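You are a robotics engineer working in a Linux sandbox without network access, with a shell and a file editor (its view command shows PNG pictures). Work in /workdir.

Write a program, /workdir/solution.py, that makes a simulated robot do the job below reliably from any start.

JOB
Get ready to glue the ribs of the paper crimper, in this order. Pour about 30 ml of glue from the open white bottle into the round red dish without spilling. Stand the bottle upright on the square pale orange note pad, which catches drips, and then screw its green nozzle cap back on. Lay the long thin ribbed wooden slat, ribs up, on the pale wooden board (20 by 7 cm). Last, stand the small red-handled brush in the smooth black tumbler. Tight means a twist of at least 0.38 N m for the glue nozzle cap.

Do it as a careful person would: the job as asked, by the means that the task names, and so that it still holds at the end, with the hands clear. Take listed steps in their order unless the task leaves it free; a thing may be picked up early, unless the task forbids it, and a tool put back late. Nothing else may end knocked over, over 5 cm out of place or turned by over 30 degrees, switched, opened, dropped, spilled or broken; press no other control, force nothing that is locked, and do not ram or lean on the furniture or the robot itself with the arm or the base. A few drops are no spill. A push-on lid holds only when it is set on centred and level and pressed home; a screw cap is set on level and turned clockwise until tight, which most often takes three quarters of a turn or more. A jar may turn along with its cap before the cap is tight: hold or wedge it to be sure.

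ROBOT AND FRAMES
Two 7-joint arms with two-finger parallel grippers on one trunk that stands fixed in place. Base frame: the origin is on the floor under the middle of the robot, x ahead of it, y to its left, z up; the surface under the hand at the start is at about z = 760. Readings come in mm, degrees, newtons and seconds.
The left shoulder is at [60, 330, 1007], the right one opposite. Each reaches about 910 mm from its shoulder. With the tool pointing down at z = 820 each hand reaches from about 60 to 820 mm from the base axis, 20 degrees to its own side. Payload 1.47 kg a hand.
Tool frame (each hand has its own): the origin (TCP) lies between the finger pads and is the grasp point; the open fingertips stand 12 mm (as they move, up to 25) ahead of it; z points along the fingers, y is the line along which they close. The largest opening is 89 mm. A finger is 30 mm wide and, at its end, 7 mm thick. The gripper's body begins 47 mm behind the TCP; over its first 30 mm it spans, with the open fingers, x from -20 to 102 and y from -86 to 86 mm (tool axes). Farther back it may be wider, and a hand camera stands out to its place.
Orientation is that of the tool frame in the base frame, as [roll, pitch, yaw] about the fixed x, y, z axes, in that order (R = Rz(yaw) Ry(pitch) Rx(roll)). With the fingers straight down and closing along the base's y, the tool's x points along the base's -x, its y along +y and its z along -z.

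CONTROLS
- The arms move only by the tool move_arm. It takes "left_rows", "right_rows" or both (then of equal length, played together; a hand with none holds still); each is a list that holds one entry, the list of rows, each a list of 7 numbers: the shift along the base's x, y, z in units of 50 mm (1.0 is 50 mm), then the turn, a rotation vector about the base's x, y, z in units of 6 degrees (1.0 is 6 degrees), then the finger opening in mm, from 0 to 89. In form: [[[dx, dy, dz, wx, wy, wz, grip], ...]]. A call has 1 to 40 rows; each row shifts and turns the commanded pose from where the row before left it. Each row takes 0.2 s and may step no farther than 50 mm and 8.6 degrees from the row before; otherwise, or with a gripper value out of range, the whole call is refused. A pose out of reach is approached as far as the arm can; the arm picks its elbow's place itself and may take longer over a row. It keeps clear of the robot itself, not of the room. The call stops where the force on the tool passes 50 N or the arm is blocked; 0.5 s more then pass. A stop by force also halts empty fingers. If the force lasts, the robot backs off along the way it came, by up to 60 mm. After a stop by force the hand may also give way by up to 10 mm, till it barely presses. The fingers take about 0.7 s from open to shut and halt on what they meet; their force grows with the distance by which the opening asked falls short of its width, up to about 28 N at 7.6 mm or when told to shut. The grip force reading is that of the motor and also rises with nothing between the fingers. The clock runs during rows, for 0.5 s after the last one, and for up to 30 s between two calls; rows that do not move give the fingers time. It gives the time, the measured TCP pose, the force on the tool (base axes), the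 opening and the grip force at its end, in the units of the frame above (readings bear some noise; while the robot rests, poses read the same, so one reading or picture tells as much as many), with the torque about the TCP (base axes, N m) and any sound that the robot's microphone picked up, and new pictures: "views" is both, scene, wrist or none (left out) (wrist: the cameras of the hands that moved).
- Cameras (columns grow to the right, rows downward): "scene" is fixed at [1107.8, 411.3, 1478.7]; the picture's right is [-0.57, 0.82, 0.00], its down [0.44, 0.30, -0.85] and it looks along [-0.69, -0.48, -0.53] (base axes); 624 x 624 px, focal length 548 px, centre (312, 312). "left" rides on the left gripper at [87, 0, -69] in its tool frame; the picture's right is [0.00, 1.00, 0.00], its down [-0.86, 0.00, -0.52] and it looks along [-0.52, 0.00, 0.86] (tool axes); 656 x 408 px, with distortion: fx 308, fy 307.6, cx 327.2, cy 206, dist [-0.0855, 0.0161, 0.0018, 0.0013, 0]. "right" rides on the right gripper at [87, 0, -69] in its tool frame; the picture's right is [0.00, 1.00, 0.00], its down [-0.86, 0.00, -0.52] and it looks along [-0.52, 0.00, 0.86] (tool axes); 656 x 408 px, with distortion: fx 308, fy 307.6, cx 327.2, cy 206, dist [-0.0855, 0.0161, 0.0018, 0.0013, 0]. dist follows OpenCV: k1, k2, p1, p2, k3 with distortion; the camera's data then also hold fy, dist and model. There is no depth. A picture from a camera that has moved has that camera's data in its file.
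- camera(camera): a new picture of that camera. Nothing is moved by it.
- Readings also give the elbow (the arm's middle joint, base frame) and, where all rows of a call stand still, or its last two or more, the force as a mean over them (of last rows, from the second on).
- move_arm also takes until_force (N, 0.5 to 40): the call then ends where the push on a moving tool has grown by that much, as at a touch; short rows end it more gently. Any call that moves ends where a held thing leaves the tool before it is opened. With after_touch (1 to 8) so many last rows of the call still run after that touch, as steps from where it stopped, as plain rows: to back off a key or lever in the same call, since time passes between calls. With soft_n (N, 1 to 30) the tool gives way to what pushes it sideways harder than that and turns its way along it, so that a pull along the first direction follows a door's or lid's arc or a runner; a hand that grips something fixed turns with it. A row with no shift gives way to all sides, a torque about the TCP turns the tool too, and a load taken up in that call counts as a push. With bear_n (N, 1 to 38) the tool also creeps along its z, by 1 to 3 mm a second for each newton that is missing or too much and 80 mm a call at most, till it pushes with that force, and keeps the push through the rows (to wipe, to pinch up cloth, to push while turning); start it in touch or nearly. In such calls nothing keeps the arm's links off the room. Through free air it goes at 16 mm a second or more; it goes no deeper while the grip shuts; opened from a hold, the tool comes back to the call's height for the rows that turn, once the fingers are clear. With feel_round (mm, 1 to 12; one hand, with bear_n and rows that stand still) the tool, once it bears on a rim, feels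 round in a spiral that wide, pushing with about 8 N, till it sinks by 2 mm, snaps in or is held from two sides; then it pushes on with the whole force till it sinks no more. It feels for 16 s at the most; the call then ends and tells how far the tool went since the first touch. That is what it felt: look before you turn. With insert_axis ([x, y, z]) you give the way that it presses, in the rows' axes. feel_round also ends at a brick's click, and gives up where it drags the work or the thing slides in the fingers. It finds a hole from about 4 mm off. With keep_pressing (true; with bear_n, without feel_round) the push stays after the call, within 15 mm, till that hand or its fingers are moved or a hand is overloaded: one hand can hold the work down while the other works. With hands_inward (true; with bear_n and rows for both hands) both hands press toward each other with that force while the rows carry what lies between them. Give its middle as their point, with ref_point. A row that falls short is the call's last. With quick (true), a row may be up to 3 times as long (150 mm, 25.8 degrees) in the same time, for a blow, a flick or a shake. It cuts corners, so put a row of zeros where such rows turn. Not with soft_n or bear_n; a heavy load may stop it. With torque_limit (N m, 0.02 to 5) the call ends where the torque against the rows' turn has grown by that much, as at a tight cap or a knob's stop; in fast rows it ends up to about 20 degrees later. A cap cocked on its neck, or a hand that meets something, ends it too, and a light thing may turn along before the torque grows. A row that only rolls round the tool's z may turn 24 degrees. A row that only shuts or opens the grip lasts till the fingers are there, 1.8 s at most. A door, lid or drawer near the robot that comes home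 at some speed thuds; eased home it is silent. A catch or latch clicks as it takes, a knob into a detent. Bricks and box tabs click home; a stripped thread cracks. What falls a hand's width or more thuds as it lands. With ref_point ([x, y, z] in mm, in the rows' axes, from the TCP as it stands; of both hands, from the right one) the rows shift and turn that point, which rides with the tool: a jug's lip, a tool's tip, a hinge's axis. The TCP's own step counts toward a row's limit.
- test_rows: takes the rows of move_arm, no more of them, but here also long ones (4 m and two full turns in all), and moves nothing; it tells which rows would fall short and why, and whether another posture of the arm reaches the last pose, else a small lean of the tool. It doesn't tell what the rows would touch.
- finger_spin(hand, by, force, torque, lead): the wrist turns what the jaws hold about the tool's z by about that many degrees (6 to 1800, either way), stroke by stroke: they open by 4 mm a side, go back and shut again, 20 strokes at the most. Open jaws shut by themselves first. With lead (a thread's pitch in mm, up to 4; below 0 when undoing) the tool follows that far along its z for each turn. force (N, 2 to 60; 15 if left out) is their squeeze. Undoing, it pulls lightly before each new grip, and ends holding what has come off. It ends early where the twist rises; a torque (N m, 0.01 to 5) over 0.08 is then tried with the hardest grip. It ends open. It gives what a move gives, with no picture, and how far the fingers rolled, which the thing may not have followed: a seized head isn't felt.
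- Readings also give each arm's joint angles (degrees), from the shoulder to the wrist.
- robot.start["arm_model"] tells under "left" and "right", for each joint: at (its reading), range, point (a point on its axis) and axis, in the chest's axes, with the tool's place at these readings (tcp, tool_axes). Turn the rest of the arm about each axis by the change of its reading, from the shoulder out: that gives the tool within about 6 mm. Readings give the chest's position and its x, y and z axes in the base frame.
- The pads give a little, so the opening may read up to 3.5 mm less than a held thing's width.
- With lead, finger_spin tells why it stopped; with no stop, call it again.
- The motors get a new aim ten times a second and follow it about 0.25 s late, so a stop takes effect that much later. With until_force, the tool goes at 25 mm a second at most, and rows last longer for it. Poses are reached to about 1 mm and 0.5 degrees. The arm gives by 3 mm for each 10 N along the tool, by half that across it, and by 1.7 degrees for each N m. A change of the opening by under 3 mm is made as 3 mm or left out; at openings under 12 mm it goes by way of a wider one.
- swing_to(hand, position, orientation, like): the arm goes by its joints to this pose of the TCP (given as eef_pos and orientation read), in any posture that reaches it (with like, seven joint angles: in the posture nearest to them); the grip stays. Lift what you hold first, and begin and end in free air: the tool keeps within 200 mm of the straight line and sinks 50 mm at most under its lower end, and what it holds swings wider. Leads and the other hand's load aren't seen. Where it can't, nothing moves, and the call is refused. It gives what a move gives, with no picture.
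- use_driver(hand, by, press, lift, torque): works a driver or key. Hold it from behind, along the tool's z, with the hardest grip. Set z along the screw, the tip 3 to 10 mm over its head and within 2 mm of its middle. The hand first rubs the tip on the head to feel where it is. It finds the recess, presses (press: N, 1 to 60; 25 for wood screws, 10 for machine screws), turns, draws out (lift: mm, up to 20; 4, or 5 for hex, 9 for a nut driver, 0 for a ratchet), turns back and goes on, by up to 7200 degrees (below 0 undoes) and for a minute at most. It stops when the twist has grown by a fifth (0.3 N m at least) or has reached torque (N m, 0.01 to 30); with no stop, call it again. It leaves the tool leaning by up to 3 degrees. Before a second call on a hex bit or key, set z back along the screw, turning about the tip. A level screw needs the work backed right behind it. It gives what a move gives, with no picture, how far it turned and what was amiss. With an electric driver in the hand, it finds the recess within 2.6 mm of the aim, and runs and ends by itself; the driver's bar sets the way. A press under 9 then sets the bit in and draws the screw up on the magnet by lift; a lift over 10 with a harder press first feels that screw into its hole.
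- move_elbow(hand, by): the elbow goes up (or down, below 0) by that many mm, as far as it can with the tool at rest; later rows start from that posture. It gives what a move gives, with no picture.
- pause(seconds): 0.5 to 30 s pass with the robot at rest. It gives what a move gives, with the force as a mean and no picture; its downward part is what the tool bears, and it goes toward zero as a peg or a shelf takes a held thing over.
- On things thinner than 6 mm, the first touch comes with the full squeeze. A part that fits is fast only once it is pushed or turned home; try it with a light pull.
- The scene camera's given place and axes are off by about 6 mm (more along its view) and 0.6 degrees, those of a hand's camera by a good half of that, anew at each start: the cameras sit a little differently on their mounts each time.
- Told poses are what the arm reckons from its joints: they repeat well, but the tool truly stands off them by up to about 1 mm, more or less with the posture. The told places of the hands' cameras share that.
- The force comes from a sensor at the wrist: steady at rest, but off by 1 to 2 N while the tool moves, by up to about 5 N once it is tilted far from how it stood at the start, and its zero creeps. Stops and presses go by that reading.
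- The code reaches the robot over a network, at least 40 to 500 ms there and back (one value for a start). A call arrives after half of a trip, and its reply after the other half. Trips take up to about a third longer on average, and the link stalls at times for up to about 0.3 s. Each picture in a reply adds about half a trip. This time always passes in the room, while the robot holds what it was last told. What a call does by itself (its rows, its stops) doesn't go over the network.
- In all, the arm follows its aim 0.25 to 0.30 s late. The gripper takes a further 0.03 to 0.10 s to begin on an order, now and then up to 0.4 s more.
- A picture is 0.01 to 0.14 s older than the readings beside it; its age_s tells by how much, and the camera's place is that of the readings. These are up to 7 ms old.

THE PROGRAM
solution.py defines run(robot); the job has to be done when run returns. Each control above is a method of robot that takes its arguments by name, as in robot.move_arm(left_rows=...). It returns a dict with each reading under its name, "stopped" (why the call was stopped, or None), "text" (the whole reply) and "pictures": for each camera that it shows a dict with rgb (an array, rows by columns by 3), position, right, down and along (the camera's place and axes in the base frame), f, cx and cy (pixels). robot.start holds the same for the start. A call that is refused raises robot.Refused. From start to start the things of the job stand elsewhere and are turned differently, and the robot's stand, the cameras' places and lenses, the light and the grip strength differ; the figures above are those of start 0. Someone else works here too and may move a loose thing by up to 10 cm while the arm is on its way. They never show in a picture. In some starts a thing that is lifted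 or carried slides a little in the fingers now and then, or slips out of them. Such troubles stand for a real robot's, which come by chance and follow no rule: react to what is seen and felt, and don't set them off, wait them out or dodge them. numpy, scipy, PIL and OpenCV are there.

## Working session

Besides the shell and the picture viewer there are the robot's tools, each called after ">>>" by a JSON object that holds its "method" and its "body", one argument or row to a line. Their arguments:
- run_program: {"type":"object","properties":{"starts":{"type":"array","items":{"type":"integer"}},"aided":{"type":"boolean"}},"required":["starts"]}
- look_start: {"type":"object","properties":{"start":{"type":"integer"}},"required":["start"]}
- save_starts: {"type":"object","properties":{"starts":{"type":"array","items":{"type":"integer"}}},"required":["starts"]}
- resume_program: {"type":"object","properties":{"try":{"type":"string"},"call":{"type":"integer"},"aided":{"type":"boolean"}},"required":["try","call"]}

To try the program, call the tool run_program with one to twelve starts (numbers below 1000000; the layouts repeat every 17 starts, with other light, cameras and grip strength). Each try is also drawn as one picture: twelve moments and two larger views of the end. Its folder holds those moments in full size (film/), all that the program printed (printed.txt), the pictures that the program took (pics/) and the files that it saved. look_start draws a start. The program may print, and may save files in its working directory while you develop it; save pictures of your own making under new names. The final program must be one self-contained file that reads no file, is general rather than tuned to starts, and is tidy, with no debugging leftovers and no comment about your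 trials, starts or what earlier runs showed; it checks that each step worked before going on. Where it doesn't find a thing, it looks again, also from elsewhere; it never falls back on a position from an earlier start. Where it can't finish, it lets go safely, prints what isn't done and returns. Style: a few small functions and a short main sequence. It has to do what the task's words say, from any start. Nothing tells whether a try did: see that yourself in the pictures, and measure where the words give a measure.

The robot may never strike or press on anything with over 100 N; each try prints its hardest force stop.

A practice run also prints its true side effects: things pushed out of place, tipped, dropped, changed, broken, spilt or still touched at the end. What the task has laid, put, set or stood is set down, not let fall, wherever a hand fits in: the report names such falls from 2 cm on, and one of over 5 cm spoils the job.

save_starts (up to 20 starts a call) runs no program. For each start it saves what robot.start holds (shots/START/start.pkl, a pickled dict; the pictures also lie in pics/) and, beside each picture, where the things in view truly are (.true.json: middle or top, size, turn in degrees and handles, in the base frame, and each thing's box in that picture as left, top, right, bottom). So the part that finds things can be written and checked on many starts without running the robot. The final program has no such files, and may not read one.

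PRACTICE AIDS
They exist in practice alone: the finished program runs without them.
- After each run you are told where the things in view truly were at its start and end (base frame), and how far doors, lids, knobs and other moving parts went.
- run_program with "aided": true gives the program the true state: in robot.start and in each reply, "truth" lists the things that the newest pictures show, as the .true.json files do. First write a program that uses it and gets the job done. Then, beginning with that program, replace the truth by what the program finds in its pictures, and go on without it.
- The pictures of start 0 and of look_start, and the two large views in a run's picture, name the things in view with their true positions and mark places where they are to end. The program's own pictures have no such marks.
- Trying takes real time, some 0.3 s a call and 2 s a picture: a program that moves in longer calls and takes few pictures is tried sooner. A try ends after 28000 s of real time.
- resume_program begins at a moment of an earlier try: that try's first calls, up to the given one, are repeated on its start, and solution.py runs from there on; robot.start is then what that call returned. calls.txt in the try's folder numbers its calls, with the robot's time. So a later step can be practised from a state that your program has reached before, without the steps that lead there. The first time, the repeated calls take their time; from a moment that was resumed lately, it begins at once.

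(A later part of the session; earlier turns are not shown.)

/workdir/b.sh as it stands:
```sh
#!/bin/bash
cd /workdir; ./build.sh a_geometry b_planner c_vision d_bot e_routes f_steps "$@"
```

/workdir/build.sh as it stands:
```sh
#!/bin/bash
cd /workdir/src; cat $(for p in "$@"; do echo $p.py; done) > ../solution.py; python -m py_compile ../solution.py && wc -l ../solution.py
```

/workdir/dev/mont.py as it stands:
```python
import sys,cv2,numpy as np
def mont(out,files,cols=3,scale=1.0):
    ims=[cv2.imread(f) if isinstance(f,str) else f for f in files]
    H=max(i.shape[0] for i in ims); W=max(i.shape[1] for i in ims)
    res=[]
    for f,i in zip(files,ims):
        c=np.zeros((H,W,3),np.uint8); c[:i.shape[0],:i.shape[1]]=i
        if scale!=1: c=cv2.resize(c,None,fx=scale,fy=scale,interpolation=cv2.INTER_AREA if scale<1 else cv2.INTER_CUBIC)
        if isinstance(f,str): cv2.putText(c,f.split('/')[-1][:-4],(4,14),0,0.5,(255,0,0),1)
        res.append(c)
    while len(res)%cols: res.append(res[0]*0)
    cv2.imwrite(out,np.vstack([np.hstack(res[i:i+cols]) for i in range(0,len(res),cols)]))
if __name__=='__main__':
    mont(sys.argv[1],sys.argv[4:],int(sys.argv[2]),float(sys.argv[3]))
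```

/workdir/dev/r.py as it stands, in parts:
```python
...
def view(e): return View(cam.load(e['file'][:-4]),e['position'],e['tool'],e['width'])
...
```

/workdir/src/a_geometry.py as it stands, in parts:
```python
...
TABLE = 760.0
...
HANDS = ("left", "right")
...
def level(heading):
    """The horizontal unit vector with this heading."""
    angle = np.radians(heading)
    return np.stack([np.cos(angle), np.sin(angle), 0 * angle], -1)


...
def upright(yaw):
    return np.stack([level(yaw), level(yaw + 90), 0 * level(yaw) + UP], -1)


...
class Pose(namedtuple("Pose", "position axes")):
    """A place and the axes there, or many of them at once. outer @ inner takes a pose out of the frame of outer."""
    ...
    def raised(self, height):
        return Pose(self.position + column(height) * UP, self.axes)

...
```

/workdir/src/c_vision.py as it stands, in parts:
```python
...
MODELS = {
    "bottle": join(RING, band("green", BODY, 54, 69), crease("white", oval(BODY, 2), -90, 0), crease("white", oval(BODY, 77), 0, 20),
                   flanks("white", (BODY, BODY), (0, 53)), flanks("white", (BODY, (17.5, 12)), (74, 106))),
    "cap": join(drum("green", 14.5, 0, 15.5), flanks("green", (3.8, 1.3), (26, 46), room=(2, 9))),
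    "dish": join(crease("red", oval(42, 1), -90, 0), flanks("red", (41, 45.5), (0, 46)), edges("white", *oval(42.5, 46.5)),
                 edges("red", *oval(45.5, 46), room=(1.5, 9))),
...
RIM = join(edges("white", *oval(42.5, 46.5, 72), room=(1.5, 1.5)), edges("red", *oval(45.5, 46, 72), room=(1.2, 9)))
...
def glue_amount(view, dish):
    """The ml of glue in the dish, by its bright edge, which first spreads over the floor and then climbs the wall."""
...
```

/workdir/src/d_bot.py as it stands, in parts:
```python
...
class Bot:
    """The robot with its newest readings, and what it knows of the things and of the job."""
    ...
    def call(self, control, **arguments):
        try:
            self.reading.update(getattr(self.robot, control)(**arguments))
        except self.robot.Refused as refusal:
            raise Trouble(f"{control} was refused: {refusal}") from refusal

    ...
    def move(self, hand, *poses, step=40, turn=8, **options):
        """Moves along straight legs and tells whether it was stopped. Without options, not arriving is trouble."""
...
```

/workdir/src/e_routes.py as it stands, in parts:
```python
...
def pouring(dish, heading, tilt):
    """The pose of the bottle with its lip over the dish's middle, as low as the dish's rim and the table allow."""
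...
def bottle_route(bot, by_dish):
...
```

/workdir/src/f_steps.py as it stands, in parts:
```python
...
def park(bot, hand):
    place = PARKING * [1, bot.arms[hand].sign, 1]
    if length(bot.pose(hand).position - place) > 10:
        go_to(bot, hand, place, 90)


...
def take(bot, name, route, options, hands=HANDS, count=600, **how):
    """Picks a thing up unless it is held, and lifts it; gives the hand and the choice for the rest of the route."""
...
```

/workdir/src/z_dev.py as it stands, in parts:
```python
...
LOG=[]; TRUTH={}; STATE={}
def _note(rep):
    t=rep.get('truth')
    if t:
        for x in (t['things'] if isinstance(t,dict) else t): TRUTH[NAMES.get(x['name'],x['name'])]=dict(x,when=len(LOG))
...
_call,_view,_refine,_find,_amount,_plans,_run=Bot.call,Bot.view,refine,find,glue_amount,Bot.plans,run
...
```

>>> {"method": "run_program", "body": {
  "starts": [0],
  "aided": true
}}

```text
start 0: the program crashed; ended at 331 s after 235 calls; force stops 0; side effects: glue bottle is still touched; picture: runs/009_start0/film.png
truly, at the start (base frame, mm): white glue bottle middle [504.0, 28.0, 823.0], turned -41.0 degrees; glue dish middle [281.0, 25.0, 783.0], turned 44.0 degrees; sticky notes middle [420.0, 133.0, 765.0], turned 2.0 degrees; three-rib crimper slat middle [708.0, -301.0, 762.0], turned 87.0 degrees; scrap board middle [561.0, -150.0, 766.0], turned 101.0 degrees; glue brush middle [276.0, -163.0, 765.0], turned -72.0 degrees; black tumbler middle [413.0, 241.0, 823.0], turned 23.0 degrees; stapler arm middle [535.0, 272.0, 801.0], turned to -0.0 degrees (shut 0.0, open 9.0); glue nozzle cap middle [410.0, -50.0, 783.0], turned 90.0 degrees; stapler middle [535.0, 270.0, 776.0], turned 98.0 degrees
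truly, at the end (base frame, mm): white glue bottle middle [503.0, 30.0, 824.0], turned -37.0 degrees; glue dish middle [281.0, 25.0, 783.0], turned 44.0 degrees; sticky notes middle [420.0, 133.0, 765.0], turned 2.0 degrees; three-rib crimper slat middle [708.0, -301.0, 762.0], turned 87.0 degrees; scrap board middle [561.0, -150.0, 766.0], turned 101.0 degrees; glue brush middle [276.0, -163.0, 765.0], turned -72.0 degrees; black tumbler middle [413.0, 241.0, 823.0], turned 23.0 degrees; glue nozzle cap middle [410.0, -50.0, 783.0], turned 90.0 degrees; eraser middle [640.0, 220.0, 766.0], turned 120.0 degrees; stapler arm middle [535.0, 272.0, 801.0], turned to -0.0 degrees (shut 0.0, open 9.0); stapler middle [535.0, 270.0, 776.0], turned 98.0 degrees; glue stick cap middle [430.0, 480.0, 842.0], turned 90.0 degrees; glue stick middle [430.0, 480.0, 804.0], turned 90.0 degrees; bone folder middle [340.0, 530.0, 763.0], turned 90.0 degrees; binder clip handle middle [655.0, 332.0, 779.0], turned to -0.0 degrees (shut 0.0, open 42.0); binder clip middle [654.0, 334.0, 767.0], turned -170.0 degrees
truly, parts that move: stapler arm turns from 0 (shut) to 9 (open) degrees: -0 at the start, -0 to -0 on the way, -0 at the end; binder clip handle turns from 0 (shut) to 42 (open) degrees: -0 at the start, -0 to -0 on the way, -0 at the end; binder clip handle turns from 0 (shut) to 42 (open) degrees: -0 at the start, -0 to -0 on the way, -0 at the end; left glasses arm turns from 0 (shut) to 72 (open) degrees: 0 at the start, 0 to 0 on the way, 0 at the end; binder clip handle turns from 0 (shut) to 42 (open) degrees: -0 at the start, -0 to -0 on the way, -0 at the end; spring clamp arm turns from 0 (shut) to 36 (open) degrees: -0 at the start, -0 to -0 on the way, -0 at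 the end
, 28.2, 815.8] [179.1, -65.1, 134.1] F [0.1, -0.4, 0.2] T [0.01, 0.02, -0.03] w 39.4 stopped in row 8 (right hand): the force on the tool changed by as much as was asked; the 
WEIGHT [1.3, 1.31, 1.22, 1.15, 1.34, 1.14, 1.49, 1.31, 1.3, 1.16] 1.272 0.032
[100 t= 148.3] glue 13.3 tilt 81.9 None 81
[102 t= 151.0] glue 0.0 tilt 81.9 None 81
[104 t= 153.8] glue 14.4 tilt 81.9 None 81
[108 t= 160.0] glue 1.0 tilt 54.7 None 54
[114 t= 171.0] weigh/touch_down/move right [504.7, 28.2, 822.2] [178.9, -64.9, 134.3] F [0.5, 0.4, 0.0] T [-0.02, 0.01, 0.04] w 39.1 stopped in row 4 (right hand): the force on the tool changed by as much as was asked; the 
WEIGHT [1.48, 1.32, 1.23, 1.25, 1.2, 1.5] 1.332 0.049
[161 t= 228.6] glue 3.6 tilt 84.0 None 83
[163 t= 231.4] glue 3.5 tilt 84.0 None 83
[165 t= 234.1] glue 3.4 tilt 84.0 None 83
[169 t= 240.3] glue 5.9 tilt 54.7 None 53
[175 t= 251.0] weigh/touch_down/move right [504.5, 28.5, 827.3] [179.3, -65.2, 134.2] F [0.2, -0.1, 0.4] T [-0.05, -0.01, 0.01] w 39.1 stopped in row 3 (right hand): the force on the tool changed by as much as was asked; the 
WEIGHT [1.32, 1.18, 1.11, 1.25, 0.97, 1.12] 1.156 0.045
[222 t= 309.1] glue 12.1 tilt 86.0 None 85
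[224 t= 311.9] glue 20.1 tilt 86.0 None 85
[226 t= 314.6] glue 20.8 tilt 86.0 None 85
[230 t= 321.1] glue 21.5 tilt 55.0 None 54
[235 t= 330.6] weigh/touch_down/move right [504.6, 28.6, 833.3] [179.3, -65.1, 133.7] F [0.1, -0.2, 0.0] T [0.02, 0.02, -0.01] w 39.1 stopped in row 3 (right hand): the force on the tool changed by as much as was asked; the 
Traceback (most recent call last):
  File "solution.py", line 1232, in run
    weigh(10 if t==93 else 6)
    ~~~~~^^^^^^^^^^^^^^^^^^^^
  File "solution.py", line 1219, in weigh
    bot.move(hand,home.raised(20),step=25); touch_down(bot,hand,home); W=[]; row(0,46); a=f()
                                            ~~~~~~~~~~^^^^^^^^^^^^^^^
  File "solution.py", line 876, in touch_down
    require(touched, f"the {hand} hand met something too soon" if early else f"the {hand} hand met nothing")
    ~~~~~~~^^^^^^^^^^^^^^^^^^^^^^^^^^^^^^^^^^^^^^^^^^^^^^^^^^^^^^^^^^^^^^^^^^^^^^^^^^^^^^^^^^^^^^^^^^^^^^^^^
  File "solution.py", line 27, in require
    raise Trouble(complaint)
<run_path>.Trouble: the right hand met something too soon
```

```bash
cd /workdir; P=runs/009_start0/pics; python dev/mont.py my/m.png 4 0.62 $(ls $P/*.png | tail -12)
```

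```text
(no output)
```

View /workdir/my/m.png

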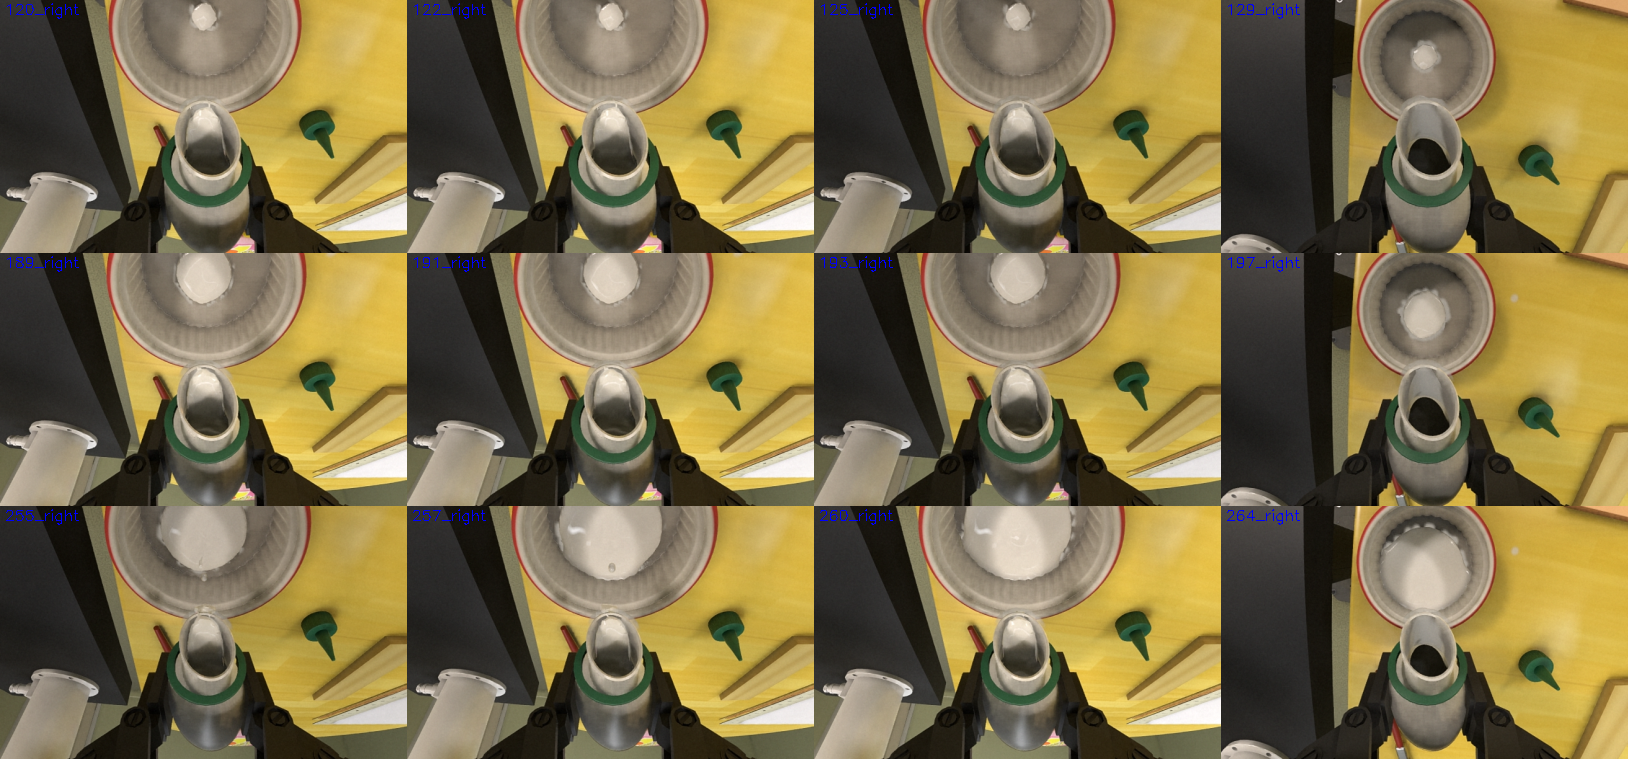

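```bash
cd /workdir && cat > src/x3.py <<'EOF'

STOP=None
def run(robot):
    bot=Bot(robot); STATE['bot']=bot; _note(robot.start)
    for n in MODELS:
        x=TRUTH[n]; bot.things[n]=Pose(np.array([*x['centre'][:2],TABLE]),upright(x['yaw']))
    for h in HANDS: park(bot,h)
    route, options = bottle_route(bot, True); hand, choice = take(bot, "bottle", route, options, count=1500, into="dish")
    dish=bot.things['dish']; spout=choice['spout']; aim=Pose(dish.position+0*level(spout),dish.axes)
    def tip(t,lift=0,turn=6,at=aim): bot.move(hand,pouring(at,spout,t).raised(lift)@bot.held['bottle'].grasp,step=25,turn=turn)
    def look():
        v=bot.view(hand); d=_refine([v],RIM,dish,(4,4,2,0,0,0),16).pose; return glue_amount(v,d)
    if STOP:
        bot.move(hand,route(**choice).carry[1],step=25,turn=6); tip(55,40); tip(72); t=72
        while t<100:
            t+=0.7; tip(t,turn=0.1)
            if look()>STOP: break
        tip(65); bot.call('pause',seconds=2); look(); tip(75); look(); tip(55); look(); tip(55,40)
    dump=Pose(np.array([390,25,TABLE+40.]),dish.axes)
    tip(55,20,at=dump)
    for t in (80,95,110,120,130):
        try: tip(t,at=dump,turn=3)
        except Trouble as e: print(e)
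    bot.call('pause',seconds=10); bot.view(hand); print(TRUTH['bottle'])
    pickle.dump(LOG,open('log.pkl','wb'))
EOF
./b.sh z_dev x3
```

```text
1234 ../solution.py
```

>>> {"method": "run_program", "body": {
  "starts": [0],
  "aided": true
}}

```text
start 0: the program ran to its end; ended at 45 s after 22 calls; force stops 0; side effects: glue bottle tipped; spilled 91 ml or g; glue bottle is still touched; something was spilt; picture: runs/010_start0/film.png
truly, at the start (base frame, mm): white glue bottle middle [504.0, 28.0, 823.0], turned -41.0 degrees; glue dish middle [281.0, 25.0, 783.0], turned 44.0 degrees; sticky notes middle [420.0, 133.0, 765.0], turned 2.0 degrees; three-rib crimper slat middle [708.0, -301.0, 762.0], turned 87.0 degrees; scrap board middle [561.0, -150.0, 766.0], turned 101.0 degrees; glue brush middle [276.0, -163.0, 765.0], turned -72.0 degrees; black tumbler middle [413.0, 241.0, 823.0], turned 23.0 degrees; stapler arm middle [535.0, 272.0, 801.0], turned to -0.0 degrees (shut 0.0, open 9.0); glue nozzle cap middle [410.0, -50.0, 783.0], turned 90.0 degrees; stapler middle [535.0, 270.0, 776.0], turned 98.0 degrees
truly, at the end (base frame, mm): white glue bottle middle [397.0, -14.0, 906.0], turned 87.0 degrees; glue dish middle [281.0, 25.0, 783.0], turned 44.0 degrees; sticky notes middle [420.0, 133.0, 765.0], turned 2.0 degrees; three-rib crimper slat middle [708.0, -301.0, 762.0], turned 87.0 degrees; scrap board middle [561.0, -150.0, 766.0], turned 101.0 degrees; glue brush middle [276.0, -163.0, 765.0], turned -72.0 degrees; black tumbler middle [413.0, 241.0, 823.0], turned 23.0 degrees; glue nozzle cap middle [410.0, -50.0, 783.0], turned 90.0 degrees; glue stick cap middle [430.0, 480.0, 842.0], turned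 90.0 degrees; glue stick middle [430.0, 480.0, 804.0], turned 90.0 degrees; bone folder middle [340.0, 530.0, 763.0], turned 90.0 degrees; stapler arm middle [535.0, 272.0, 801.0], turned to -0.0 degrees (shut 0.0, open 9.0); stapler middle [535.0, 270.0, 776.0], turned 98.0 degrees; eraser middle [640.0, 220.0, 766.0], turned 120.0 degrees; yardstick middle [270.0, 650.0, 761.0], turned 90.0 degrees; spring clamp arm middle [382.0, 699.0, 773.0], turned to -0.0 degrees (shut 0.0, open 36.0)
truly, parts that move: stapler arm turns from 0 (shut) to 9 (open) degrees: -0 at the start, -0 to -0 on the way, -0 at the end; spring clamp arm turns from 0 (shut) to 36 (open) degrees: -0 at the start, -0 to -0 on the way, -0 at the end; binder clip handle turns from 0 (shut) to 42 (open) degrees: -0 at the start, -0 to -0 on the way, -0 at the end
[  2 t=   6.8] take/swing plan 0.7 right {'side': 180, 'skew': -5, 'pitch': 25, 'spout': 100, 'stand': 60} [-20.0, 70.0, 75.0, 56.0, -1.0, 99.0, -95.0]
[  4 t=  12.3] take/seize/watch bottle score 0.61/80 moved [-0.2, 0.2, 0.0] [0.0, 0.0, -1.0] err [0.0, 0.3, 0.0] yaw -1 tilt 0/0
[  6 t=  14.5] take/seize/watch bottle score 0.68/74 moved [-0.7, -0.3, 0.0] [0.0, 0.0, 1.0] err [-0.7, 0.5, 0.0] yaw -0 tilt 0/0
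[  8 t=  15.8] take/seize/watch bottle score 0.66/71 moved [0.3, -0.3, 0.0] [0.0, 0.0, 0.0] err [-0.6, 0.1, 0.0] yaw 0 tilt 0/0
[ 10 t=  17.1] take/seize/watch bottle score 0.60/69 moved [-0.4, 0.1, 0.0] [0.0, 0.0, -1.0] err [-0.8, 0.4, 0.0] yaw -1 tilt 0/0
[ 12 t=  20.4] take/seize/jaws right [502.9, 28.8, 815.8] [-180.0, -65.3, 132.9] F [0.5, -0.1, -0.1] T [0.02, 0.05, 0.01] w 39.4 
[ 14 t=  22.4] take/regard bottle score 0.37/41 moved [2.4, 0.0, -1.2] [-0.0, -1.0, -0.0] err [-1.4, 1.9, -1.4] yaw -7 tilt 1/0
{'name': 'white glue bottle', 'centre': [397.0, -14.0, 906.0], 'size': [58.0, 40.0, 126.0], 'yaw': 87.0, 'tilt': 133, 'foot_top_z': [840.0, 972.0], 'when': 5}
```

```bash
cd /workdir && sed -i 's/^STOP=None/STOP=23.5/' src/x3.py && ./b.sh z_dev x3
```

```text
1234 ../solution.py
```

>>> {"method": "run_program", "body": {
  "starts": [0],
  "aided": true
}}

```text
start 0: the program ran to its end; ended at 111 s after 77 calls; force stops 0; side effects: glue bottle tipped; spilled 67 ml or g; glue bottle is still touched; something was spilt; picture: runs/011_start0/film.png
truly, at the start (base frame, mm): white glue bottle middle [504.0, 28.0, 823.0], turned -41.0 degrees; glue dish middle [281.0, 25.0, 783.0], turned 44.0 degrees; sticky notes middle [420.0, 133.0, 765.0], turned 2.0 degrees; three-rib crimper slat middle [708.0, -301.0, 762.0], turned 87.0 degrees; scrap board middle [561.0, -150.0, 766.0], turned 101.0 degrees; glue brush middle [276.0, -163.0, 765.0], turned -72.0 degrees; black tumbler middle [413.0, 241.0, 823.0], turned 23.0 degrees; stapler arm middle [535.0, 272.0, 801.0], turned to -0.0 degrees (shut 0.0, open 9.0); glue nozzle cap middle [410.0, -50.0, 783.0], turned 90.0 degrees; stapler middle [535.0, 270.0, 776.0],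 turned 98.0 degrees
truly, at the end (base frame, mm): white glue bottle middle [398.0, -20.0, 912.0], turned 85.0 degrees; glue dish middle [281.0, 25.0, 783.0], turned 44.0 degrees; sticky notes middle [420.0, 133.0, 765.0], turned 2.0 degrees; three-rib crimper slat middle [708.0, -301.0, 762.0], turned 87.0 degrees; scrap board middle [561.0, -150.0, 766.0], turned 101.0 degrees; glue brush middle [276.0, -163.0, 765.0], turned -72.0 degrees; black tumbler middle [413.0, 241.0, 823.0], turned 23.0 degrees; glue nozzle cap middle [410.0, -50.0, 783.0], turned 90.0 degrees; glue stick cap middle [430.0, 480.0, 842.0], turned 90.0 degrees; glue stick middle [430.0, 480.0, 804.0], turned 90.0 degrees; bone folder middle [340.0, 530.0, 763.0], turned 90.0 degrees; stapler arm middle [535.0, 272.0, 801.0], turned to -0.0 degrees (shut 0.0, open 9.0); stapler middle [535.0, 270.0, 776.0], turned 98.0 degrees; eraser middle [640.0, 220.0, 766.0], turned 120.0 degrees; yardstick middle [270.0, 650.0, 761.0], turned 90.0 degrees; spring clamp arm middle [382.0, 699.0, 773.0], turned to -0.0 degrees (shut 0.0, open 36.0)
truly, parts that move: stapler arm turns from 0 (shut) to 9 (open) degrees: -0 at the start, -0 to -0 on the way, -0 at the end; spring clamp arm turns from 0 (shut) to 36 (open) degrees: -0 at the start, -0 to -0 on the way, -0 at the end; binder clip handle turns from 0 (shut) to 42 (open) degrees: -0 at the start, -0 to -0 on the way, -0 at the end
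[  2 t=   6.8] take/swing plan 0.7 right {'side': 180, 'skew': -5, 'pitch': 25, 'spout': 100, 'stand': 60} [-20.0, 70.0, 75.0, 56.0, -1.0, 99.0, -95.0]
[  4 t=  12.3] take/seize/watch bottle score 0.61/81 moved [-0.2, 0.7, 0.0] [0.0, 0.0, -1.0] err [0.3, 0.6, 0.0] yaw -1 tilt 0/0
[  6 t=  14.4] take/seize/watch bottle score 0.67/74 moved [-0.5, -0.7, 0.0] [0.0, 0.0, 1.0] err [-0.5, 0.4, 0.0] yaw 0 tilt 0/0
[  8 t=  15.8] take/seize/watch bottle score 0.66/71 moved [0.2, 0.0, 0.0] [0.0, 0.0, 1.0] err [-0.3, 0.3, 0.0] yaw 1 tilt 0/0
[ 10 t=  17.1] take/seize/watch bottle score 0.59/69 moved [-0.6, -0.3, 0.0] [0.0, 0.0, -0.0] err [-0.9, 0.4, 0.0] yaw 0 tilt 0/0
[ 12 t=  20.1] take/seize/jaws right [502.0, 29.0, 816.2] [-179.8, -65.2, 134.3] F [0.4, -0.3, -0.1] T [0.02, 0.06, 0.0] w 39.4 
[ 14 t=  22.1] take/regard bottle score 0.33/33 moved [4.4, 0.0, 2.9] [0.0, -3.0, 0.0] err [-0.5, 1.1, 2.8] yaw -6 tilt 3/0
[ 19 t=  31.1] glue 0.0 tilt 72.4 None 75
[ 21 t=  34.0] glue 0.0 tilt 73.5 None 76
[ 23 t=  36.3] glue 0.0 tilt 74.6 None 77
[ 25 t=  38.1] glue 0.0 tilt 74.5 None 77
[ 27 t=  41.0] glue 0.0 tilt 75.4 None 78
[ 29 t=  43.6] glue 0.0 tilt 76.0 None 78
[ 31 t=  46.4] glue 5.1 tilt 77.1 None 79
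[ 33 t=  48.7] glue 0.0 tilt 77.7 None 80
[ 35 t=  51.0] glue 3.6 tilt 78.1 None 80
[ 37 t=  53.6] glue 4.6 tilt 79.3 None 81
[ 39 t=  55.3] glue 5.0 tilt 79.2 None 81
[ 41 t=  58.6] glue 11.1 tilt 80.8 None 83
[ 43 t=  60.6] glue 13.8 tilt 81.0 None 83
[ 45 t=  63.3] glue 20.1 tilt 81.8 None 84
[ 47 t=  65.7] glue 21.0 tilt 82.5 None 85
[ 49 t=  68.0] glue 21.7 tilt 83.0 None 85
[ 51 t=  70.6] glue 22.0 tilt 84.1 None 86
[ 53 t=  72.5] glue 22.0 tilt 84.7 None 87
[ 55 t=  74.7] glue 22.4 tilt 85.1 None 87
[ 57 t=  77.3] glue 22.7 tilt 86.2 None 88
[ 59 t=  79.2] glue 22.7 tilt 86.7 None 89
[ 61 t=  81.8] glue 25.0 tilt 86.9 None 89
[ 64 t=  86.0] glue 22.4 tilt 65.4 None 68
[ 66 t=  87.4] glue 22.7 tilt 75.1 None 76
[ 68 t=  89.0] glue 20.5 tilt 54.6 None 55
{'name': 'white glue bottle', 'centre': [398.0, -20.0, 912.0], 'size': [58.0, 40.0, 126.0], 'yaw': 85.0, 'tilt': 131, 'foot_top_z': [847.0, 977.0], 'when': 30}
```

```bash
cd /workdir; grep glue runs/011_start0/printed.txt | cut -c1-60 | head -40; P=runs/011_start0/pics; python dev/mont.py my/m.png 4 0.62 $(ls $P/*.png | tail -16)
```

```text
[ 19 t=  31.1] glue 0.0 tilt 72.4 None 75
[ 21 t=  34.0] glue 0.0 tilt 73.5 None 76
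[ 23 t=  36.3] glue 0.0 tilt 74.6 None 77
[ 25 t=  38.1] glue 0.0 tilt 74.5 None 77
[ 27 t=  41.0] glue 0.0 tilt 75.4 None 78
[ 29 t=  43.6] glue 0.0 tilt 76.0 None 78
[ 31 t=  46.4] glue 5.1 tilt 77.1 None 79
[ 33 t=  48.7] glue 0.0 tilt 77.7 None 80
[ 35 t=  51.0] glue 3.6 tilt 78.1 None 80
[ 37 t=  53.6] glue 4.6 tilt 79.3 None 81
[ 39 t=  55.3] glue 5.0 tilt 79.2 None 81
[ 41 t=  58.6] glue 11.1 tilt 80.8 None 83
[ 43 t=  60.6] glue 13.8 tilt 81.0 None 83
[ 45 t=  63.3] glue 20.1 tilt 81.8 None 84
[ 47 t=  65.7] glue 21.0 tilt 82.5 None 85
[ 49 t=  68.0] glue 21.7 tilt 83.0 None 85
[ 51 t=  70.6] glue 22.0 tilt 84.1 None 86
[ 53 t=  72.5] glue 22.0 tilt 84.7 None 87
[ 55 t=  74.7] glue 22.4 tilt 85.1 None 87
[ 57 t=  77.3] glue 22.7 tilt 86.2 None 88
[ 59 t=  79.2] glue 22.7 tilt 86.7 None 89
[ 61 t=  81.8] glue 25.0 tilt 86.9 None 89
[ 64 t=  86.0] glue 22.4 tilt 65.4 None 68
[ 66 t=  87.4] glue 22.7 tilt 75.1 None 76
[ 68 t=  89.0] glue 20.5 tilt 54.6 None 55
{'name': 'white glue bottle', 'centre': [398.0, -20.0, 912.0
```

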